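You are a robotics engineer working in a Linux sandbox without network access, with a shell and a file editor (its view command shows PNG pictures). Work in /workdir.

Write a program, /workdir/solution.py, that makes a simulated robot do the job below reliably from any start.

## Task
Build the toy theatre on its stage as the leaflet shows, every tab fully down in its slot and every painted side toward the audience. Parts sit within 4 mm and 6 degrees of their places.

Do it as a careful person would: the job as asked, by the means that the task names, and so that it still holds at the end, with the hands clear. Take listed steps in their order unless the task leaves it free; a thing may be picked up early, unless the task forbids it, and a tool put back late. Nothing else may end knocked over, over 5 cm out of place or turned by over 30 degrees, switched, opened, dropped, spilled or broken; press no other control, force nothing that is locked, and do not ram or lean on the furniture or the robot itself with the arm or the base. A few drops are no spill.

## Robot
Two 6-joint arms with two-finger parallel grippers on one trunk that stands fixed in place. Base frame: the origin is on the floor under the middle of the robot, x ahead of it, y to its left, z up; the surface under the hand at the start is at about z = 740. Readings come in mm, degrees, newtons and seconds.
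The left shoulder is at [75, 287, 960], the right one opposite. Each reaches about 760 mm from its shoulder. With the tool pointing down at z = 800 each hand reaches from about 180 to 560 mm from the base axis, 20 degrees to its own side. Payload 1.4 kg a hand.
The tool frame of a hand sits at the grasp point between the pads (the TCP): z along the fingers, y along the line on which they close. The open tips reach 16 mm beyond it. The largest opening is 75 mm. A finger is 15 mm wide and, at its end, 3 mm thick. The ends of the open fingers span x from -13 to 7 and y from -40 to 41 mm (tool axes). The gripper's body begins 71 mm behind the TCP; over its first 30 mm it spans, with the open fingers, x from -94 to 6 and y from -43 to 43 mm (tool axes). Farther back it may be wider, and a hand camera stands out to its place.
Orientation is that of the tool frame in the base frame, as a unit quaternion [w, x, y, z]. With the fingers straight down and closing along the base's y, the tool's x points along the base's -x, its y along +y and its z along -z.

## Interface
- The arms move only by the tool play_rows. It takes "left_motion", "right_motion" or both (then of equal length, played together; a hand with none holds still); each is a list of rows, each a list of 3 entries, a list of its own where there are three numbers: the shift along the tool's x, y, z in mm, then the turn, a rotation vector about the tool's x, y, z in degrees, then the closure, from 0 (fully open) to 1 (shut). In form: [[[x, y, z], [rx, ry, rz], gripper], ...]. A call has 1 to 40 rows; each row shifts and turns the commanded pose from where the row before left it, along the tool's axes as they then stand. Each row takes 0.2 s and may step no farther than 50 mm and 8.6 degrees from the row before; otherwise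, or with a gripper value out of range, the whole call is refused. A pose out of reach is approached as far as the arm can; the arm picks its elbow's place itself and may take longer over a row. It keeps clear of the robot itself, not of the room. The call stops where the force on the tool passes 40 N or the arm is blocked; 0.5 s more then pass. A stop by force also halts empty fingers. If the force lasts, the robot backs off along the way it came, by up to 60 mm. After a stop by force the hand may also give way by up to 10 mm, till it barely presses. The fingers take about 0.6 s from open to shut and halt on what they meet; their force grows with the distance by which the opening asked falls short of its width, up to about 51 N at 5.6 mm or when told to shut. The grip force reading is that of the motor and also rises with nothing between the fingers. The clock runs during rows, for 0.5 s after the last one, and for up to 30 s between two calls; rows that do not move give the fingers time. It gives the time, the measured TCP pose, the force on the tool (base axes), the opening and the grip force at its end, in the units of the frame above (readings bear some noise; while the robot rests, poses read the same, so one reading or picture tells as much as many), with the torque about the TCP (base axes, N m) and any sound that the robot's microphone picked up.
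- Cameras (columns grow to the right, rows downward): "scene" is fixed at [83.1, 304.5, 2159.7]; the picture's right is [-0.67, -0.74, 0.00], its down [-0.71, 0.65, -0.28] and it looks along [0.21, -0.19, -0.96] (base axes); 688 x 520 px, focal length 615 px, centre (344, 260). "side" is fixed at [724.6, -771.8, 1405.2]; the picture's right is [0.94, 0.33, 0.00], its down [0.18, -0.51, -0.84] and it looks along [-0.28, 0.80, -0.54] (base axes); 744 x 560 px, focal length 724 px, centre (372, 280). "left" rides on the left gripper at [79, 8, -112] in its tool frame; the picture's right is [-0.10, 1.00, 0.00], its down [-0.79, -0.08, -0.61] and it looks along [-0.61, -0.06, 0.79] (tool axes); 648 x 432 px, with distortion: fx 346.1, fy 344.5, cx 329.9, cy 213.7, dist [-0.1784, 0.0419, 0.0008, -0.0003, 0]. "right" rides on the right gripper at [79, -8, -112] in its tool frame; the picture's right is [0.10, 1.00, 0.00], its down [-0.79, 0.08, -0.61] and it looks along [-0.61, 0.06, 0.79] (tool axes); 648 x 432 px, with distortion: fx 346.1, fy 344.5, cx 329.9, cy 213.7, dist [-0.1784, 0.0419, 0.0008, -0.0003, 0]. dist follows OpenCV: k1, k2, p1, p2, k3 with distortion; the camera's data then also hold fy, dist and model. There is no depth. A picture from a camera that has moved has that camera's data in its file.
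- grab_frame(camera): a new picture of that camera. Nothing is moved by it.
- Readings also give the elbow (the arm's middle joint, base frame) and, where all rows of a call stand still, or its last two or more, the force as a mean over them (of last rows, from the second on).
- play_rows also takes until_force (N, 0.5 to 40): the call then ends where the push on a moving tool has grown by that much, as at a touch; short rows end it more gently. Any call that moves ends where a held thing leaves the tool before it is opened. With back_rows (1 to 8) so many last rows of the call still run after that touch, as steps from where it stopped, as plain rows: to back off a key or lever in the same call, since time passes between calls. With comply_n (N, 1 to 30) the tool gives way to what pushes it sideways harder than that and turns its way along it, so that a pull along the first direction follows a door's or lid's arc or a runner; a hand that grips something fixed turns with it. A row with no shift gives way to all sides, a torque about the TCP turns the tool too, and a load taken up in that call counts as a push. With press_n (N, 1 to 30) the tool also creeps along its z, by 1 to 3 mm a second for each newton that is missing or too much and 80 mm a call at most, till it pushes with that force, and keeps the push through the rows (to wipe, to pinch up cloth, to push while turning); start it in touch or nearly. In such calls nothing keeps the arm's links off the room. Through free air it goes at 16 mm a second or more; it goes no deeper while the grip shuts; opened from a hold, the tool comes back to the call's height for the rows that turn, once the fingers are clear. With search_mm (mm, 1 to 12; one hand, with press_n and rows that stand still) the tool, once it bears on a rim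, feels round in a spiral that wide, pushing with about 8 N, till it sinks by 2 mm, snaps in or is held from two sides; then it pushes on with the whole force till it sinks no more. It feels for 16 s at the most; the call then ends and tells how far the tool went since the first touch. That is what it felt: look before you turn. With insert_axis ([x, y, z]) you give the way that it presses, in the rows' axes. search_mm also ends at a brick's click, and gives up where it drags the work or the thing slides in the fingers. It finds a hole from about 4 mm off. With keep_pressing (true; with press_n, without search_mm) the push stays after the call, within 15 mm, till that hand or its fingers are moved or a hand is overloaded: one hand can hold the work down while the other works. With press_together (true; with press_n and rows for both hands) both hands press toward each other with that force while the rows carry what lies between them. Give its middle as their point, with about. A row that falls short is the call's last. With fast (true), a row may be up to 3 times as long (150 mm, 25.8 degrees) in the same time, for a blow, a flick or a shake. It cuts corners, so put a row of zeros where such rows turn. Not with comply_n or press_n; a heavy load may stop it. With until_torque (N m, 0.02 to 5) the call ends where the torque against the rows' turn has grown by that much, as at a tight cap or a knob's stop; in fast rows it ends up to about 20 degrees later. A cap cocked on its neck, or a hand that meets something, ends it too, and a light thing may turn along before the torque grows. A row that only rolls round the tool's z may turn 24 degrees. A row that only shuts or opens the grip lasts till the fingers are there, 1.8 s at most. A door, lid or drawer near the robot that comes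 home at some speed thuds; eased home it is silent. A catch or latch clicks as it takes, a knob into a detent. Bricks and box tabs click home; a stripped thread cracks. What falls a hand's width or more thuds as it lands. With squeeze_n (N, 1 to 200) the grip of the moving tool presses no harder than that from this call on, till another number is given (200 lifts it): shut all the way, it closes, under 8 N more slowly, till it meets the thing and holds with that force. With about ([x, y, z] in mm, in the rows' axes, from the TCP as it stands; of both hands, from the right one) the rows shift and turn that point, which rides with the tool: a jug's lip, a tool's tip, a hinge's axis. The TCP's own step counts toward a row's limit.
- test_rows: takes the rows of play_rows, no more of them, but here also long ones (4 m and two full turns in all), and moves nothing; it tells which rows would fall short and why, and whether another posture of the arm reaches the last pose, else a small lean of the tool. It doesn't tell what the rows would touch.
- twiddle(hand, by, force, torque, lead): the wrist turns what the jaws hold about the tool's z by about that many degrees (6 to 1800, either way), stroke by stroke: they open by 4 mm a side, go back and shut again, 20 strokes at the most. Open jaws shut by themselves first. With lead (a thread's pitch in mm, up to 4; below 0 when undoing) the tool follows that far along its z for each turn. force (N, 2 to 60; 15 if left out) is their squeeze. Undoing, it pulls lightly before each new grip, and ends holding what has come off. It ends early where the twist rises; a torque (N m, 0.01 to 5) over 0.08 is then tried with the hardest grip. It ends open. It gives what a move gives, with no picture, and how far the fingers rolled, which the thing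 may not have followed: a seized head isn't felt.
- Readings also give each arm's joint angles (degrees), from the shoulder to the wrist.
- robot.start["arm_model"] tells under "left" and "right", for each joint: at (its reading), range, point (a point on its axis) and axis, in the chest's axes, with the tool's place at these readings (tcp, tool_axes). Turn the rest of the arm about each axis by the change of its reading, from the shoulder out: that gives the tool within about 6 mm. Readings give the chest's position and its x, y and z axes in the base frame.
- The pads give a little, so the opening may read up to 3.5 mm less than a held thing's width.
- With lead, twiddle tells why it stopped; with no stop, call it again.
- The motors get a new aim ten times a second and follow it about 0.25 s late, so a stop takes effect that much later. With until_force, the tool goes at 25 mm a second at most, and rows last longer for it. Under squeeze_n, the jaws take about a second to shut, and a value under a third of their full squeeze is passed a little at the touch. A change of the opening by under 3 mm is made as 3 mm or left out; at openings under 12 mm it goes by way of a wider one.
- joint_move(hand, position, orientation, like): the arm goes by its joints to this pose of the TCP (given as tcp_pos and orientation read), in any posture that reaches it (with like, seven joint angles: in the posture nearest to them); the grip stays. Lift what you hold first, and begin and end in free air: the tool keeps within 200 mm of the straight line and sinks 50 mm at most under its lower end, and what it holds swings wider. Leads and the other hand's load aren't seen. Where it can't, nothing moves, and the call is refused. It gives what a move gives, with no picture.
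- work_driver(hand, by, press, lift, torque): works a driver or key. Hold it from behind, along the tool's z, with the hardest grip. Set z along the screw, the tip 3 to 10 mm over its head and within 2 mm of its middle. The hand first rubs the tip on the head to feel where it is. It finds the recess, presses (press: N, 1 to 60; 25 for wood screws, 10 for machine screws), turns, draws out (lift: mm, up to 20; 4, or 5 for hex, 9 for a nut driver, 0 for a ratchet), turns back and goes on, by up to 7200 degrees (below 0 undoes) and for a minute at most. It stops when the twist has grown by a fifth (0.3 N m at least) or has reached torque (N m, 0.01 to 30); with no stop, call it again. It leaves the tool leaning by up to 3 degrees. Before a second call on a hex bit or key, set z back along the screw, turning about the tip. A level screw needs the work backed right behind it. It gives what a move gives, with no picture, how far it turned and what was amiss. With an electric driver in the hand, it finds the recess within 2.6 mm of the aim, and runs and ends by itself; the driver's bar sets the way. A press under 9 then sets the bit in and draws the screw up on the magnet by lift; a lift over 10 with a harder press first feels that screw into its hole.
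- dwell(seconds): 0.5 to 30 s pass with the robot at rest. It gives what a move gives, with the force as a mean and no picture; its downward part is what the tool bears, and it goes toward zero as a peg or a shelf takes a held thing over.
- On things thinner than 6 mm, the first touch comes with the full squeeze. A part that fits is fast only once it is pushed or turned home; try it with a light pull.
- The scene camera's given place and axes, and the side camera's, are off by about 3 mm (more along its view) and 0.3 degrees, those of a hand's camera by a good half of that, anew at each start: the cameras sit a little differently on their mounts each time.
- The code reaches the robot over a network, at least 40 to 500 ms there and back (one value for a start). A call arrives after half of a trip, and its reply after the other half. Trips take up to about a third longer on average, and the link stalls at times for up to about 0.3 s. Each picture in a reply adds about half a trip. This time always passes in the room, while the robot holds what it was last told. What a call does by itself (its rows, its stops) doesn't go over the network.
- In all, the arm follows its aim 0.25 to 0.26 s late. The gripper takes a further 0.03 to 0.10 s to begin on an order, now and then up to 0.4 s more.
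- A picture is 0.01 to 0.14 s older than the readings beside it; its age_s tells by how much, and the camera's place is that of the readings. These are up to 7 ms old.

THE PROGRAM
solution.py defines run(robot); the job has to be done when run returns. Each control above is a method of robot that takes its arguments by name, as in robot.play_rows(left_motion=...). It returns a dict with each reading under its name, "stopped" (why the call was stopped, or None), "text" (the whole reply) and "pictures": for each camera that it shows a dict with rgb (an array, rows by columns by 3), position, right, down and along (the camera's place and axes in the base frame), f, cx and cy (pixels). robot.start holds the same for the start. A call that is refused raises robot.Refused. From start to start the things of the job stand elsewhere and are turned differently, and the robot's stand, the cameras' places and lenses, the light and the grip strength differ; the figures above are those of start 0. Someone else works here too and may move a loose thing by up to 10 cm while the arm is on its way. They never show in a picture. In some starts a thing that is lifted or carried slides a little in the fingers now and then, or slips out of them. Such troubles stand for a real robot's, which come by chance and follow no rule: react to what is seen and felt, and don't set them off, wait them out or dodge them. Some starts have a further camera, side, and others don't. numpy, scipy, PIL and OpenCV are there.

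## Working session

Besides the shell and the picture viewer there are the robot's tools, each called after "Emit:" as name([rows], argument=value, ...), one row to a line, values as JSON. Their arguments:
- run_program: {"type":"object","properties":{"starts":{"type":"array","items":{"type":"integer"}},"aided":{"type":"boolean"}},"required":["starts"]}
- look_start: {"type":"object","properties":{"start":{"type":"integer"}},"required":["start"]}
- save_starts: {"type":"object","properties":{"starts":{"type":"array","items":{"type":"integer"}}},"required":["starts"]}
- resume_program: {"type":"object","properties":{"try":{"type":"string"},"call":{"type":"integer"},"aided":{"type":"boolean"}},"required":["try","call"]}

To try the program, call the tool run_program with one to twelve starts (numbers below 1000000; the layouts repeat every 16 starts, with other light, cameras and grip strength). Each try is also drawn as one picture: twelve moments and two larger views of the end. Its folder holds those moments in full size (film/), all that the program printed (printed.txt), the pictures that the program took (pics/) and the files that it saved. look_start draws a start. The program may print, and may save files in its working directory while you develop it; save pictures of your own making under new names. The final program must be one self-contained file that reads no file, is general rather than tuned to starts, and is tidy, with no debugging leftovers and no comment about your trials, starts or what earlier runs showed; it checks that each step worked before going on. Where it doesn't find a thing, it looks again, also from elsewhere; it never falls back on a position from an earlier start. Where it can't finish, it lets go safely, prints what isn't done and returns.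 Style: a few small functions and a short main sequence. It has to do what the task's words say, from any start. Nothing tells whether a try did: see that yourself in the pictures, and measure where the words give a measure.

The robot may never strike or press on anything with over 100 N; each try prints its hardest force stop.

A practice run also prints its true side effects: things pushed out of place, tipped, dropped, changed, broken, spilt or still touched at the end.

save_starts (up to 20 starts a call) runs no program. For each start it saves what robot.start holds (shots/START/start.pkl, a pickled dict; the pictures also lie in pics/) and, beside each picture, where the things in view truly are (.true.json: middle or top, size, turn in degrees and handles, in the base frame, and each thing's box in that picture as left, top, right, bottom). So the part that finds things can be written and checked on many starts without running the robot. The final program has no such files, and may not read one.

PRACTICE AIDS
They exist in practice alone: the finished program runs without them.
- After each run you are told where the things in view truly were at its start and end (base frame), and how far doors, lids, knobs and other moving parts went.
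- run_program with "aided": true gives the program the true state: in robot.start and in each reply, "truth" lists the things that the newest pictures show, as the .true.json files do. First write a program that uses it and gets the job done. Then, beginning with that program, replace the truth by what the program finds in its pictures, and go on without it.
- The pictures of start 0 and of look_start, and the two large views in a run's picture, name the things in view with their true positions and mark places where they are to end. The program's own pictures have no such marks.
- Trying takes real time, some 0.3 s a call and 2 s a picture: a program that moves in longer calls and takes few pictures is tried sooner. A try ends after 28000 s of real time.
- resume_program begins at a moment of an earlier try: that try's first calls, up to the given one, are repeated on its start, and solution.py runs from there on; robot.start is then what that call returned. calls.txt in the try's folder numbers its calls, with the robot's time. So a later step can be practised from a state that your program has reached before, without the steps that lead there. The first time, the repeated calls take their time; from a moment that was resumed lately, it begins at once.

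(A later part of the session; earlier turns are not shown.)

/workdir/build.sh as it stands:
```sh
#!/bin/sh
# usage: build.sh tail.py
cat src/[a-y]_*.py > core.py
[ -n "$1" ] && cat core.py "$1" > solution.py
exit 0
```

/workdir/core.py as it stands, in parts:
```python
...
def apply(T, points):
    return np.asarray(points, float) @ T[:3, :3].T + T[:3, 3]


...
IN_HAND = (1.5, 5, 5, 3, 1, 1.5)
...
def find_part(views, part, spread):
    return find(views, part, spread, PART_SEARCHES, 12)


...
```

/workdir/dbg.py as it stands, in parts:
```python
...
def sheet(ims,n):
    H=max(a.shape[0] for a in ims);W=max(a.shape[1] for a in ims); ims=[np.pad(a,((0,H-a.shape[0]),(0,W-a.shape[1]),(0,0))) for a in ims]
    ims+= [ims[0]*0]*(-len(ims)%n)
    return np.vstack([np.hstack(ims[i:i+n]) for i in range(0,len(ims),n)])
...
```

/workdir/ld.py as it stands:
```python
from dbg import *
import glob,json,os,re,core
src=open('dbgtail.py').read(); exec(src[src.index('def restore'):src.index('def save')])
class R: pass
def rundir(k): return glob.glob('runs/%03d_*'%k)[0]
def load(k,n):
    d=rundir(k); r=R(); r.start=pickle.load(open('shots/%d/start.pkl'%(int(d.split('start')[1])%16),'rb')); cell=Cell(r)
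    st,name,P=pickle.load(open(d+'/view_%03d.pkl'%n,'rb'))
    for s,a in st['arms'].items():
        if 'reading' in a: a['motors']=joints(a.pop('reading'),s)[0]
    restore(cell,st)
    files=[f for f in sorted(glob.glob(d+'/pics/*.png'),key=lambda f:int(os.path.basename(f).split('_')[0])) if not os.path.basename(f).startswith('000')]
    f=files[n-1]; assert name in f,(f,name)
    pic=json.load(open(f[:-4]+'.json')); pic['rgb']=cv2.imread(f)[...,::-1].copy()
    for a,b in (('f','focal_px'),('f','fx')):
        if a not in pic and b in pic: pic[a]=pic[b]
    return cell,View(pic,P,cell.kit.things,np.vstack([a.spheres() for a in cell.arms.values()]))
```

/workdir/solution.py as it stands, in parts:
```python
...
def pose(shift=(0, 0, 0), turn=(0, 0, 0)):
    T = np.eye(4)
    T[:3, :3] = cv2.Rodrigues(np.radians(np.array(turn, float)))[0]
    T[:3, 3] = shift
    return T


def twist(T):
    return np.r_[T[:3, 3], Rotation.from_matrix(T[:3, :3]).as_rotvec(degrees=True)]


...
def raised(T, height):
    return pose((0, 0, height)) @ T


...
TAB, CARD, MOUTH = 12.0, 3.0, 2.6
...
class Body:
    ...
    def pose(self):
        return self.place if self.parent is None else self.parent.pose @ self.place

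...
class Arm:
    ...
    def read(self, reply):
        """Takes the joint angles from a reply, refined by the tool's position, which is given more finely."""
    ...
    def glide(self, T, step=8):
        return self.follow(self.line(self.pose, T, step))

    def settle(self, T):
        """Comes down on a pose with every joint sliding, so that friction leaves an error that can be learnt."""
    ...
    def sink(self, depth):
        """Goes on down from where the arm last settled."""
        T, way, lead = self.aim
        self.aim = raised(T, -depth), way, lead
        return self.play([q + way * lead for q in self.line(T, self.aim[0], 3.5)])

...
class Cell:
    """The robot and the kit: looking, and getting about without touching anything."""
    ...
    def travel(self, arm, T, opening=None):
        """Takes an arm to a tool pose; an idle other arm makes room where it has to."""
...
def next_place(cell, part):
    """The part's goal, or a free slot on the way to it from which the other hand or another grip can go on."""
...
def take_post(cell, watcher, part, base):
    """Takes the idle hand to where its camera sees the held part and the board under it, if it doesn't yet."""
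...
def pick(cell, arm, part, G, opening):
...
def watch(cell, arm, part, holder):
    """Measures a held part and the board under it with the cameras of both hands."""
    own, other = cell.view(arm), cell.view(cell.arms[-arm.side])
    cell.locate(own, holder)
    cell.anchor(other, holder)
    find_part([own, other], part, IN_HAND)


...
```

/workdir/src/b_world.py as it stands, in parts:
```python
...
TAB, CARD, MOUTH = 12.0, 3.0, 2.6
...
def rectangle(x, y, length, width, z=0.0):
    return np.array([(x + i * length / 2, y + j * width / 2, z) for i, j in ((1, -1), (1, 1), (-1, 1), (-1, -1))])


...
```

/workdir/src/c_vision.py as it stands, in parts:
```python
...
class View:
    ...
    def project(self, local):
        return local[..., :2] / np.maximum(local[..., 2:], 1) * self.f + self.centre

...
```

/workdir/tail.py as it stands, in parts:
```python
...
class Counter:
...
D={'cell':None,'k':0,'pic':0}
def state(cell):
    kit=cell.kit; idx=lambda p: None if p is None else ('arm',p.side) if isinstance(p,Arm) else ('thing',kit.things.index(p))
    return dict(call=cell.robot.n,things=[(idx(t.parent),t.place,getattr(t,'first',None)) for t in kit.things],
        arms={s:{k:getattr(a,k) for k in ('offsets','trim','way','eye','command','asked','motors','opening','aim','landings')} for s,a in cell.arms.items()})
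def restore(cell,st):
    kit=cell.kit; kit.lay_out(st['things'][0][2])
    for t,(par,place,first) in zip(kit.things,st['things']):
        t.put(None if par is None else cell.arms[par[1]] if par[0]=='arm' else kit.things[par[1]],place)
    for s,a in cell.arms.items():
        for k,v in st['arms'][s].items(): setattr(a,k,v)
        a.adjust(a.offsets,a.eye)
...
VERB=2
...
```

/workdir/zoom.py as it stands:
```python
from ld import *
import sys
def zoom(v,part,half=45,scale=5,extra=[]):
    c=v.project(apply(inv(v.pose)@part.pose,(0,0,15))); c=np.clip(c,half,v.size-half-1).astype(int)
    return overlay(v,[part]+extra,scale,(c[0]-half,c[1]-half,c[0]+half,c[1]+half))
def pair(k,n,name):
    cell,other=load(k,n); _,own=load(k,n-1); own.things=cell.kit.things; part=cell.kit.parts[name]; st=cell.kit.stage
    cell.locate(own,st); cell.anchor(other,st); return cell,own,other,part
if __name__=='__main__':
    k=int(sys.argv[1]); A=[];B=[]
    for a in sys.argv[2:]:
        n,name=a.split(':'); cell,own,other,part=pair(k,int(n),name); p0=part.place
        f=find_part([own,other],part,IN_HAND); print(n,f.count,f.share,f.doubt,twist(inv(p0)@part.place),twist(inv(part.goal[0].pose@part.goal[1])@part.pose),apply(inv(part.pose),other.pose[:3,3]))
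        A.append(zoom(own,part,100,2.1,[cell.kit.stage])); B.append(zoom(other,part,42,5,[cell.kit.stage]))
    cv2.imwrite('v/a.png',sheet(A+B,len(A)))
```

View /workdir/v/a.png

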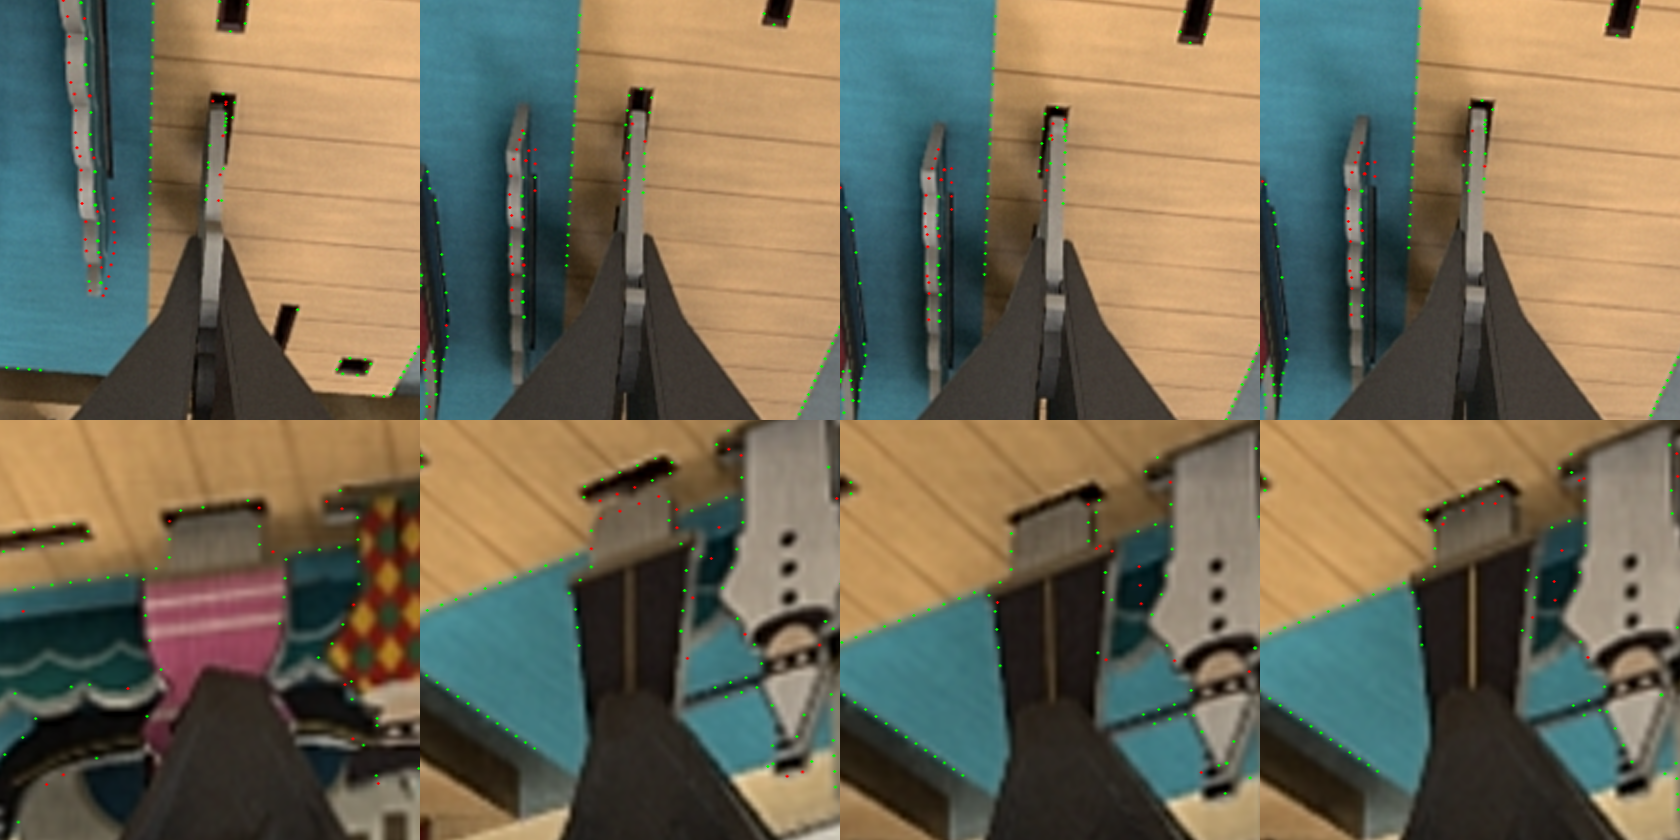

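```bash
cd /workdir && cat > mk.py <<'E'
"""mk.py tail [state.pkl]: builds solution.py, with a saved state embedded for resume_program"""
import sys,base64,subprocess
s=open('dbgtail.py').read()
if len(sys.argv)>2:
    s+='STATE=%r\n'%base64.b64encode(open(sys.argv[2],'rb').read()).decode()
    s+='''def resumed(robot):
    st=pickle.loads(base64.b64decode(STATE)); r=Counter(robot,st['call']); r.start=dict(robot.start); r.start.update(START)
    r.start['pictures']={k:dict(v,rgb=np.zeros((432,648,3),'u1')) for k,v in START['pictures'].items()}
    cell=Cell(r); restore(cell,st); D['cell']=cell; return cell
'''
    import pickle,json,glob,os,numpy as np
    d=os.path.dirname(sys.argv[2]); st=pickle.load(open('shots/%d/start.pkl'%(int(d.split('start')[1])%16),'rb'))
    keep={k:v for k,v in st.items() if k.startswith(('left_','right_','arm_model'))}
    keep['pictures']={n:{k:v for k,v in st['pictures'][n].items() if k!='rgb'} for n in ('left','right')}
    s+='START=pickle.loads(base64.b64decode(%r))\n'%base64.b64encode(pickle.dumps(keep)).decode()
open('tail.py','w').write(s+open(sys.argv[1]).read()); subprocess.run(['./build.sh','tail.py'])
E
cat > tail3.py <<'E'
def run(robot):
    global VERB
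    cell=resumed(robot); VERB=0; part=cell.kit.parts['lady']
    try:
        (holder, slot), (_, arm, G, (taking, leaving)) = next_place(cell, part)
        pick(cell, arm, part, G, taking.opening)
        tool=lambda h,dx=0,dy=0: raised(holder.pose @ slot@pose((dx,dy,0)), h) @ inv(part.place)
        cell.travel(arm, tool(TAB + 22)); take_post(cell, cell.arms[-arm.side], part, holder)
        arm.settle(tool(TAB + 12)); watch(cell, arm, part, holder)
        arm.settle(tool(TAB + 12)); arm.settle(tool(TAB + 8)); watch(cell, arm, part, holder)
        def show(): return '%s F%.0f'%(twist(inv(holder.pose@slot)@part.pose@pose((0,0,-TAB)))[:3]+[0,0,TAB],cell.robot.last['right_wrist_force'][2])
        for h0,dx,dy in ((30,0,0),(16,0,0),(16,0,0),(16,1,0),(16,-1,0),(16,0,1),(16,0,-1),(16,1.8,0),(16,-1.8,0),(16,0,1.8),(16,0,-1.8),(16,0,0)):
            arm.settle(tool(h0,dx,dy)); arm.settle(tool(h0,dx,dy)); out=[show()]
            for k in range(4): arm.sink(4); out.append(show())
            print(h0,dx,dy,' '.join(out))
            arm.glide(tool(22),4)
        watch(cell, arm, part, holder)
    except Exception: traceback.print_exc(file=__import__('sys').stdout)
E
python3 mk.py tail3.py runs/015_start13/st_157_lady.pkl
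```

```text
(no output)
```

Emit:
resume_program(try="015_start13", call=157)

```text
start 13: the program ran to its end; ended at 580 s after 103 calls; force stops 0; side effects: th columbine is still touched; picture: runs/016_start13/film.png
truly, at the start (base frame, mm): toy stage middle [431.0, 18.0, 760.0], turned -91.0 degrees; cream bridge middle [411.0, 351.0, 795.0], turned -91.0 degrees; black gondola middle [354.0, 249.0, 781.0], turned -91.0 degrees; teal wave strip middle [300.0, 344.0, 771.0], turned -91.0 degrees; red harlequin figure middle [346.0, -291.0, 791.0], turned -91.0 degrees; pink lady figure middle [345.0, -347.0, 791.0], turned -91.0 degrees; white clown figure middle [348.0, -179.0, 794.0], turned -91.0 degrees; black doctor figure middle [347.0, -235.0, 792.0], turned -91.0 degrees; orange house middle [464.0, 230.0, 822.0], turned -91.0 degrees; pink house middle [465.0, 320.0, 822.0], turned -91.0 degrees; blue backdrop middle [522.0, 299.0, 829.0], turned -91.0 degrees; left red curtain middle [512.0, -195.0, 822.0], turned -91.0 degrees; right red curtain middle [511.0, -275.0, 822.0], turned -91.0 degrees; gold mask crest middle [291.0, -262.0, 784.0], turned -91.0 degrees; striped column middle [456.0, -309.0, 829.0], turned -91.0 degrees; striped column middle [455.0, -356.0, 829.0], turned -91.0 degrees
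truly, at the end (base frame, mm): toy stage middle [426.0, 15.0, 760.0], turned -90.0 degrees; cream bridge middle [484.0, 14.0, 800.0], turned -90.0 degrees; black gondola middle [456.0, 14.0, 786.0], turned -90.0 degrees; teal wave strip middle [428.0, 14.0, 776.0], turned -90.0 degrees; red harlequin figure middle [401.0, 69.0, 796.0], turned -90.0 degrees; pink lady figure middle [402.0, 34.0, 815.0], turned -92.0 degrees; white clown figure middle [345.0, -179.0, 794.0], turned -91.0 degrees; black doctor figure middle [344.0, -235.0, 792.0], turned -91.0 degrees; orange house middle [464.0, 230.0, 822.0], turned -91.0 degrees; pink house middle [465.0, 320.0, 822.0], turned -91.0 degrees; blue backdrop middle [522.0, 299.0, 829.0], turned -91.0 degrees; left red curtain middle [510.0, -196.0, 822.0], turned -91.0 degrees; right red curtain middle [508.0, -276.0, 822.0], turned -91.0 degrees; gold mask crest middle [288.0, -261.0, 784.0], turned -91.0 degrees; striped column middle [452.0, -310.0, 829.0], turned -91.0 degrees; striped column middle [451.0, -357.0, 829.0], turned -92.0 degrees
== lady t0 c157 p0 right -> stage[-26.  18.] cost 6.6 pinch(0,36) z=(0.00,0.34,-0.94) open [29.0, 29.0]
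     fit#1 v3 lady n33 0.85 d[0.25, 0.29, 0.46] mv[-0.4  1.9  0.1  2.4  0.1 -0.3]
     fit#2 v5 lady n28 0.85 d[0.23, 0.27, 0.43] mv[-0.6 -0.2  0.8 -0.   0.9  1.3]
30 0 0 [ 0.3  0.2 29.6] F0 [ 0.2  0.8 26.4] F2 [ 0.4  0.8 22.7] F1 [-0.1  0.9 19. ] F2 [-0.7  0.2 14.6] F3
16 0 0 [ 0.2  0.  16.1] F1 [-0.   0.2 12.4] F1 [-1.   0.4  8.9] F2 [-1.   0.4  4.5] F2 [-1.   0.4  2.4] F3
16 0 0 [-0.8 -0.1 15.9] F1 [-0.9  0.2 12.6] F0 [-0.9  0.2  8.3] F1 [-0.8  0.5  4.7] F2 [-0.8  0.6  2.3] F2
16 1 0 [ 0.8  1.2 17. ] F3 [-0.3 -0.1 12.7] F2 [-0.4  0.4 11.1] F3 [-0.9  0.2  5.7] F4 [-0.7  0.3  1.4] F3
16 -1 0 [-0.1  0.6 17.9] F2 [-1.1 -0.  13.8] F4 [-0.7  0.  13.6] F4 [ 0.2 -0.  12.9] F7 [ 0.4  0.1 12.8] F9
16 0 1 [-0.5  1.2 16.2] F2 [ 0.1  1.2 15.9] F4 [ 0.3  1.4 15.7] F5 [ 2.6  1.6 15.1] F6 [ 3.4  1.4 14.4] F8
16 0 -1 [-1.2 -0.9 15.7] F1 [-0.7 -0.8 13. ] F2 [-0.7 -0.7 13. ] F3 [-0.6 -0.8 12.9] F5 [-0.4 -0.7 12.9] F8
16 1.8 0 [ 2.4  0.1 17.8] F2 [ 2.  -0.5 13.4] F2 [ 1.8 -0.4 13.3] F4 [ 1.9 -0.3 13.1] F6 [ 2.1 -0.2 13. ] F9
16 -1.8 0 [-1.1 -0.7 15.6] F3 [-2.1 -1.2 13.2] F4 [-2.1 -1.1 13.1] F5 [-2. -1. 13.] F7 [-1.9 -0.9 12.9] F8
16 0 1.8 [ 0.1  2.  16.9] F4 [ 0.3  1.7 16.6] F5 [ 2.2  1.7 16. ] F7 [ 3.4  1.5 15. ] F9 [ 4.8  1.5 14.5] F8
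16 0 -1.8 [-1.1 -1.9 15.2] F1 [-1.5 -2.3 13.2] F3 [-1.3 -2.5 12.9] F6 [-1.4 -2.3 12.9] F6 [-1.4 -2.1 12.8] F7
16 0 0 [-1.4 -1.9 15.1] F2 [-1.2 -1.8 13.3] F4 [-1.  -1.9 13.1] F4 [-1.1 -1.6 13. ] F6 [-1.  -1.5 12.8] F9
     fit#3 v7 lady n28 0.82 d[0.2, 0.27, 0.49] mv[-0.1  0.1 -0.5 -0.3  0.   0.7]
```

```bash
cd /workdir && cat > zoom2.py <<'E'
from zoom import *
def wire(v,part,st,slot,half,scale,at=(0,0,0)):
    c=v.project(apply(inv(v.pose)@part.pose,at)); c=np.clip(c,half,v.size-half-1).astype(int)
    im=cv2.resize(np.clip(v.image[c[1]-half:c[1]+half,c[0]-half:c[0]+half]/255,0,1)**0.6*255,None,fx=scale,fy=scale,interpolation=cv2.INTER_CUBIC).clip(0,255).astype('u1')[...,::-1].copy(); raw=im.copy()
    def poly(P,col): cv2.polylines(im,[(((v.project(apply(inv(v.pose),P))-c+half+.5)*scale-.5)*16).astype('i4')],True,col,1,cv2.LINE_AA,4)
    if part.field is not None: poly(apply(part.pose,part.faces[0][0]),(0,255,0)); poly(apply(part.pose,part.faces[1][0]),(0,255,255))
    poly(apply(st.pose@slot,rectangle(0,0,part.tab[0]+MOUTH,part.tab[1]+MOUTH)),(255,255,0))
    return raw,im
if __name__=='__main__':
    k=int(sys.argv[1]); A=[];B=[]
    for a in sys.argv[2:]:
        n,name=a.split(':'); cell,own,other,part=pair(k,int(n),name); p0=part.place
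        f=find_part([own,other],part,IN_HAND); print(n,twist(inv(part.goal[0].pose@part.goal[1])@part.pose),'in hand y',apply(part.place,[(0,0,-12),(0,0,36),(0,14,0)])[:,1])
        r,w=wire(own,part,*part.goal,40,5); A.append(r); B.append(w)
    cv2.imwrite('v/a.png',sheet(A+B,len(A)))
E
python3 zoom2.py 15 60:lady 64:lady 66:lady 70:lady
```

```text
60 [ 1.51  1.86 25.13  0.86 -0.05  0.08] in hand y [0.48 0.4  0.44]
64 [ 0.33 -0.63 15.01  0.45  0.24  1.08] in hand y [1.4  0.5  1.69]
66 [ 0.46  0.07 10.96  0.49  0.17  1.55] in hand y [1.56 0.63 1.95]
70 [ 0.12  1.14 10.99  0.46 -0.48  0.53] in hand y [1.45 0.73 1.99]
```

View /workdir/v/a.png

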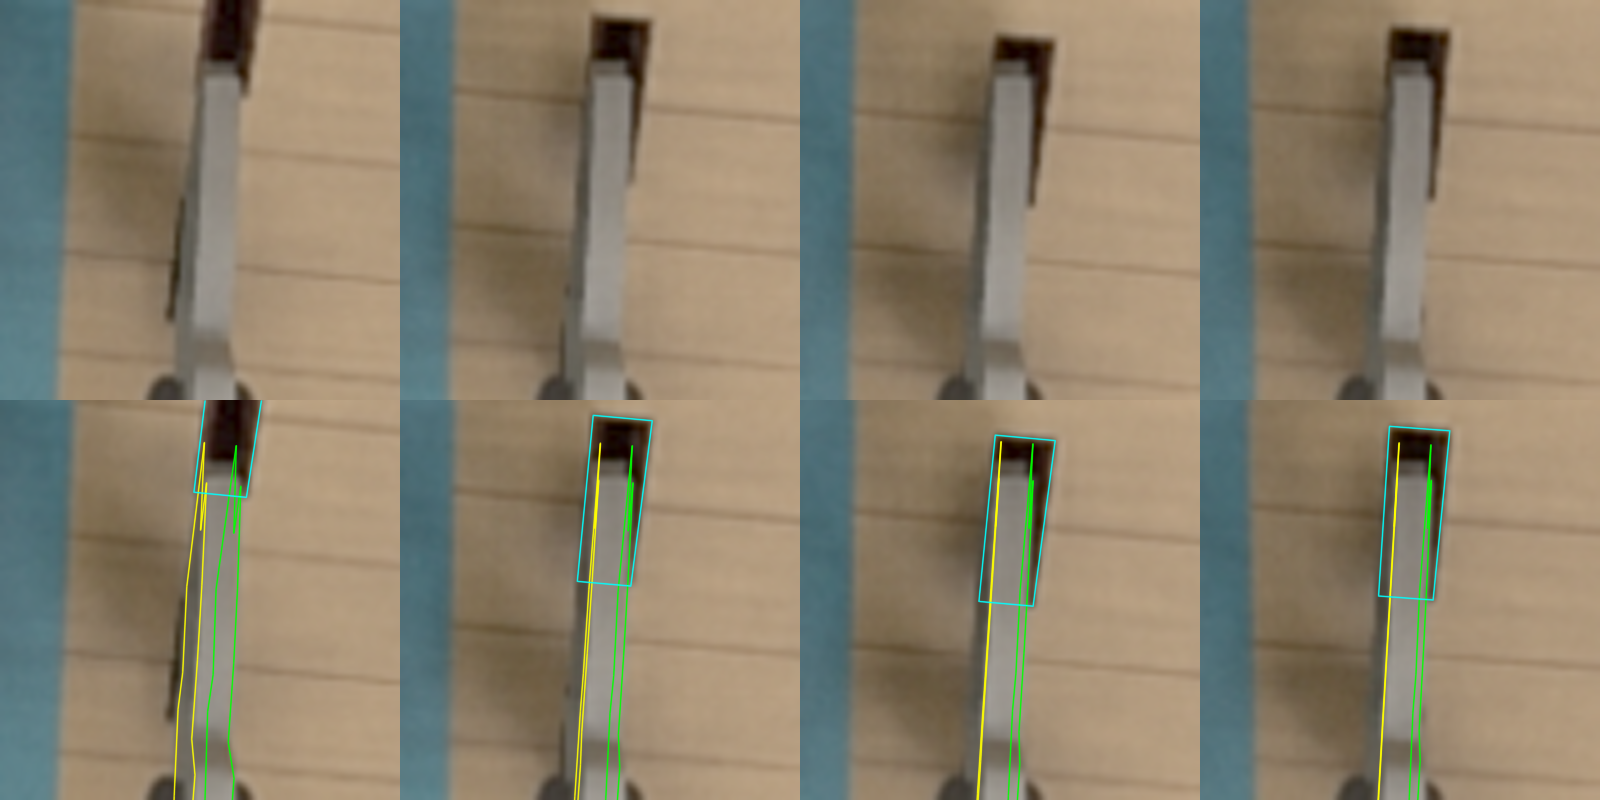

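```bash
cd /workdir; ls; ls src; wc -l src/*.py; cat src/build.sh src/mk.py
```

```text
S.pkl
build.sh
cal13.pkl
cam13.pkl
core.py
dbg.py
dbgtail.py
e10.py
e9.py
fake.py
geo.py
kin.py
layouts.txt
ld.py
lib0.py
lib1.py
mk.py
pics
runs
shots
solution.py
src
start0
t1.py
t10.py
t11.py
t12.py
t13.py
t14.py
t15.py
t16.py
t17.py
t18.py
t19.py
t2.py
t20.py
t21.py
t22.py
t23.py
t24.py
t3.py
t4.py
t5.py
t6.py
t7.py
t8.py
t9.py
tail.py
tail1.py
tail2.py
tail3.py
v
views13.pkl
vis.py
zoom.py
zoom2.py
a_geo.py
b_world.py
c_vision.py
d_kin.py
e_arm.py
f_cell.py
g_survey.py
h_plan.py
i_work.py
   66 src/a_geo.py
  184 src/b_world.py
  192 src/c_vision.py
   73 src/d_kin.py
  108 src/e_arm.py
  141 src/f_cell.py
   88 src/g_survey.py
   97 src/h_plan.py
   90 src/i_work.py
 1039 totalcat: src/build.sh: No such file or directory
cat: src/mk.py: No such file or directory
```

```bash
cd /workdir/src; cat a_geo.py b_world.py
```

```text
"""Builds the toy theatre. Lengths are in mm, angles in degrees, poses are 4 x 4 matrices."""
import itertools

import cv2
import numpy as np
from numpy.linalg import inv, norm
from scipy.optimize import least_squares
from scipy.spatial.distance import cdist
from scipy.spatial.transform import Rotation


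class Trouble(Exception):
    """A step did not work."""


# ---------------------------------------------------------------- geometry

def pose(shift=(0, 0, 0), turn=(0, 0, 0)):
    T = np.eye(4)
    T[:3, :3] = cv2.Rodrigues(np.radians(np.array(turn, float)))[0]
    T[:3, 3] = shift
    return T


def twist(T):
    return np.r_[T[:3, 3], Rotation.from_matrix(T[:3, :3]).as_rotvec(degrees=True)]


def apply(T, points):
    return np.asarray(points, float) @ T[:3, :3].T + T[:3, 3]


def unit(v):
    return v / (norm(v, axis=-1, keepdims=True) + 1e-12)


def raised(T, height):
    return pose((0, 0, height)) @ T


def levelled(T, z):
    return pose((T[0, 3], T[1, 3], z), (0, 0, np.degrees(np.arctan2(-T[0, 1], T[1, 1]))))


def pose_grid(spans, steps):
    """All poses whose six coordinates lie within +-spans, a step apart."""
    axes = [np.arange(-int(span / step), int(span / step) + 1) * step for span, step in zip(spans, steps)]
    x = np.stack(np.meshgrid(*axes), -1).reshape(-1, 6)
    grid = np.tile(np.eye(4), (len(x), 1, 1))
    grid[:, :3, :3] = Rotation.from_rotvec(x[:, 3:], degrees=True).as_matrix()
    grid[:, :3, 3] = x[:, :3]
    return grid


def turn_x(a):
    return pose(turn=(a, 0, 0))


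def turn_y(a):
    return pose(turn=(0, a, 0))


def turn_z(a):
    return pose(turn=(0, 0, a))


# ---------------------------------------------------------------- the kit
# Frames of the kit: x away from the audience, y to its left, z up. A board's origin is the middle of
# its top; a part's origin is the middle of the line where its tab begins.

STAGE_TOP, RACK_TOP, MAT_TOP = 771.0, 766.0, 749.0
TAB, CARD, MOUTH = 12.0, 3.0, 2.6
COLUMN_TOP, BEAM = 126.0, (24.0, 264.0, 22.0)
FIELD = 170


def mirrored(outline):
    return [(-y, z) for y, z in outline[::-1]]


def symmetric(half):
    return half + mirrored([point for point in half if point[0]])


HOUSE = [(28, 0), (28, 103), (30, 103), (21, 113), (-12, 113), (-12.5, 118), (-10, 125), (-22, 125), (-20, 118),
         (-21, 113), (-30, 103), (-28, 103), (-28, 0)]
CURTAIN = [(17.5, 0), (17.5, 124), (-27.1, 124), (-24.8, 111), (-20.8, 97), (-14.8, 82), (-6.8, 66), (1.7, 48),
           (-17.5, 0)]
# name: outline (y, z) above the tab, tab length, rack, place in the rack, place on the stage, points to pinch
CARDS = {
    "bridge": (symmetric([(50, 0), (50, 35.5), (10, 53.5), (10, 65), (0, 70.3)]), 60, 1, (0, 50), (58, 0),
               [(0, 50), (25, 32), (-25, 32), (38, 22), (-38, 22)]),
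    "wave": (symmetric([(57.2, 0), (57.2, 17), (53, 20.8), (45, 20.8), (41, 17), (37, 20.8), (28.5, 20.8), (24.5, 17),
                        (20.5, 20.8), (12, 20.8), (8, 17), (4, 20.8)]), 70, 1, (-110, 42), (2, 0),
             [(y, 16) for y in (0, 16, -16, 32, -32, 48, -48)]),
    "gondola": ([(36, 0), (36, 10.5), (42, 15), (46, 23), (50, 38), (46, 28), (40, 22), (30, 19.3), (13.5, 18.3),
                 (13.5, 34), (-10, 34), (-10, 18.3), (-28, 20), (-36, 24), (-41, 31), (-43.5, 42), (-51, 42), (-51, 29),
                 (-47, 22), (-42, 14), (-36, 10.3), (-36, 0)], 50, 1, (-55, -52), (30, 0), [(2, 23), (2, 28)]),
    "harlequin": (symmetric([(14.3, 0), (14.3, 4), (8.4, 4), (8.4, 23), (14.7, 34.5), (8.6, 43), (8.5, 45.5), (5.3, 47),
                             (5.7, 54), (10.5, 54.3), (11.7, 61.5), (0, 59.7)]), 18, -1, (-55, -28), (-26, 54),
                  [(0, 44), (0, 36)]),
    "lady": (symmetric([(14.3, 0), (13.6, 12), (12, 19), (9, 25), (14.6, 33.7), (8.4, 43), (8.3, 45), (5.3, 47),
                        (5.8, 52.5), (7, 57), (5, 61.5), (0, 63)]), 18, -1, (-55, -84), (-26, 18), [(0, 44), (0, 36)]),
    "clown": (symmetric([(14.3, 0), (14.3, 4), (9, 4), (9, 23), (10.3, 24), (10.5, 27.5), (14.7, 34.5), (9.3, 42),
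                         (9, 45.5), (5.5, 47.5), (6.3, 54), (0, 69)]), 18, -1, (-55, 84), (-26, -18),
              [(0, 44), (0, 36)]),
    "doctor": (symmetric([(14.3, 0), (14.3, 4), (13, 4), (8.6, 45), (5.5, 47), (5.8, 54), (11.7, 54), (11.7, 57.5),
                          (6.3, 57.5), (6.3, 63.7)]), 18, -1, (-55, 28), (-26, -54), [(0, 44), (0, 36)]),
    "orange house": (HOUSE, 36, 1, (55, -70), (58, 84), [(0, 100), (14, 96), (-14, 96), (14, 75), (-14, 75)]),
    "pink house": (mirrored(HOUSE), 36, 1, (55, 20), (58, -84), [(0, 100), (14, 96), (-14, 96), (14, 75), (-14, 75)]),
    "backdrop": (symmetric([(108, 0), (108, 138)]), 120, 1, (110, 0), (86, 0),
                 [(y, 126) for y in range(-90, 91, 15)] + [(92, 90), (-92, 90)]),
    "left curtain": (CURTAIN, 24, -1, (110, 75), (-54, 96.6), [(-4, 108), (2, 90)]),
    "right curtain": (mirrored(CURTAIN), 24, -1, (110, -15), (-54, -96.6), [(4, 108), (-2, 90)]),
    "crest": (symmetric([(25, 0), (25, 5), (29, 9), (35.2, 16), (35.2, 38), (27, 35.5), (17, 34), (15, 45), (11, 44),
                         (5, 36), (3, 44), (0, 48)]), 36, -1, (-110, 0), (0, 0), [(0, 27), (18, 23), (-18, 23)]),
}
# name: place in the right rack, place on the stage
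COLUMNS = {"left column": ((55, -45), (-82, 116)), "right column": ((55, -92), (-82, -116))}


def prism(base, lift, smooth):
    """Faces (corners, group) of a polygon drawn out along its normal; smooth sides form one group."""
    base = np.array(base, float)
    top = base + lift
    sides = [(np.array([base[i - 1], base[i], top[i], top[i - 1]]), 2 if smooth else 2 + i) for i in range(len(base))]
    return [(base[::-1], 0), (top, 1)] + sides


def rectangle(x, y, length, width, z=0.0):
    return np.array([(x + i * length / 2, y + j * width / 2, z) for i, j in ((1, -1), (1, 1), (-1, 1), (-1, -1))])


def board(length, width, height):
    return prism(rectangle(0, 0, length, width, -height), (0, 0, height), False)


class Body:
    """A rigid thing, placed in the base frame or on its parent (a board or an arm)."""
    SLOT = 9

    def __init__(self, name, faces, place, parent=None):
        self.name, self.place, self.parent = name, place, parent
        self.faces, self.samples, self.slots, self.field = [], np.zeros((0, 10)), [], None
        self.add(faces)
        corners = np.vstack([face[0] for face in faces])
        self.low, self.high = corners.min(0), corners.max(0)

    def add(self, faces):
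        """Keeps the faces, and samples of their edges: point, direction, inward direction, group."""
        for corners, group in faces:
            following = np.roll(corners, -1, 0)
            normal = unit(np.cross(corners, following).sum(0))
            self.faces.append((corners, normal, group))
            for a, b in zip(corners, following):
                count, along = int(norm(b - a) / 4 + 0.2), unit(b - a)
                rows = [np.r_[a + (b - a) * (i + 0.5) / count, along, np.cross(normal, along), group] for i in range(count)]
                self.samples = np.vstack([self.samples] + rows)

    def cut(self, x, y, thickness, length):
        self.add([(rectangle(x, y, thickness + MOUTH, length + MOUTH, 0.05), self.SLOT)])
        self.slots.append((pose((x, y, 0)), thickness, length))

    @property
    def pose(self):
        return self.place if self.parent is None else self.parent.pose @ self.place

    def put(self, parent, place):
        self.parent, self.place = parent, place

    def distance(self, spheres):
        """How far the nearest of these spheres (x, y, z, radius in the base frame) is from the thing."""
        local = apply(inv(self.pose), spheres[:, :3])
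        gap = np.abs(local - (self.low + self.high) / 2) - (self.high - self.low) / 2
        distance = norm(np.maximum(gap, 0), axis=1) + np.minimum(gap.max(1), 0)
        if self.field is not None:
            y, z = np.clip(np.rint(local[:, 1:] + FIELD), 0, 2 * FIELD - 1).astype(int).T
            distance = np.maximum(distance, np.hypot(np.maximum(gap[:, 0], 0), self.field[z, y]))
        return (distance - spheres[:, 3]).min()


def make_card(name, outline, tab, pinches):
    outline = outline + [(-tab / 2, 0), (-tab / 2, -TAB), (tab / 2, -TAB), (tab / 2, 0)]
    card = Body(name, prism([(-CARD / 2, y, z) for y, z in outline], (CARD, 0, 0), True), pose())
    outside = cv2.fillPoly(np.ones((2 * FIELD, 2 * FIELD), np.uint8), [np.rint(np.array(outline) + FIELD).astype(np.int32)], 0)
    card.field = cv2.distanceTransform(outside, cv2.DIST_L2, 5)
    card.thickness, card.tab, card.pinches, card.facings = CARD, (CARD, tab), pinches, (0, 180)
    return card


def make_column(name):
    ring = np.array([(np.cos(a), np.sin(a), 0) for a in np.arange(16) * np.pi / 8])
    faces = []
    for radius, z, height in ((4, -TAB + 2, TAB - 2), (10.7, 0, 5), (9.1, 5, 115), (10.7, 120, 6), (4, COLUMN_TOP, 9)):
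        faces += [(corners, 2) for corners, _ in prism(ring * radius + (0, 0, z), (0, 0, height), True)]
    column = Body(name, faces, pose())
    column.thickness, column.tab, column.pinches, column.facings = 21, (8, 8), [(0, 105)], range(0, 360, 30)
    return column


def make_beam():
    beam = Body("beam", board(*BEAM), pose())
    for y in (116, -116):
        beam.cut(0, y, 8, 8)
    beam.cut(0, 0, CARD, CARDS["crest"][1])
    beam.thickness, beam.pinches, beam.facings = BEAM[0], [(y, -4) for y in (0, 30, -30, 60, -60)], (0, 180)
    beam.place = pose((0, 0, -500))
    return beam


STAND = [Body("shelf", board(235, 830, 40), pose((55, 0, 897))), Body("mast", board(90, 90, 700), pose((-30, 0, 1600)))]


class Kit:
    """Where all the things of the job are believed to be."""

    def __init__(self):
        self.stage = Body("stage", board(200, 270, 18.6), pose())
        self.stage.add([(rectangle(44.9, 0, 110.2, 270, 0.02), 8)])
        bordered = (self.stage.samples[:, 0] < -99.9) & (self.stage.samples[:, 9] != 1)
        self.stage.samples = self.stage.samples[~bordered]
        self.racks = {side: Body("rack", board(256, 224, 16.6), pose()) for side in (1, -1)}
        self.beam = make_beam()
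        self.parts = {}
        for name, (outline, tab, side, stock, goal, pinches) in CARDS.items():
            self.stock(make_card(name, outline, tab, pinches), self.racks[side], stock, goal)
        for name, (stock, goal) in COLUMNS.items():
            self.stock(make_column(name), self.racks[-1], stock, goal)
        self.things = [self.stage, *self.racks.values(), self.beam, *self.parts.values()]

    def stock(self, part, rack, stock, goal):
        self.parts[part.name] = part
        part.put(rack, pose((*stock, 0)))
        part.goal = (self.beam if part.name == "crest" else self.stage, pose((*goal, 0)))
        rack.cut(*stock, *part.tab)
        if part.goal[0] is self.stage:
            self.stage.cut(*goal, *part.tab)

    def lay_out(self, stage_pose):
        """Places the stage, and the racks where they stand beside it."""
        self.stage.place = stage_pose
        for side, rack in self.racks.items():
            rack.place = stage_pose @ pose((-25, 282 * side, RACK_TOP - STAGE_TOP))
        for thing in (self.stage, *self.racks.values()):
            thing.first = thing.place
        self.table = Body("table", board(1000, 1600, 40), stage_pose @ pose((270, 0, MAT_TOP - STAGE_TOP)))
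        leaflet = Body("leaflet", board(40, 900, 280), stage_pose @ pose((170, 0, -40), (0, 25, 0)) @ pose((0, 0, 320)))
        self.room = [self.table, leaflet, *STAND]
```

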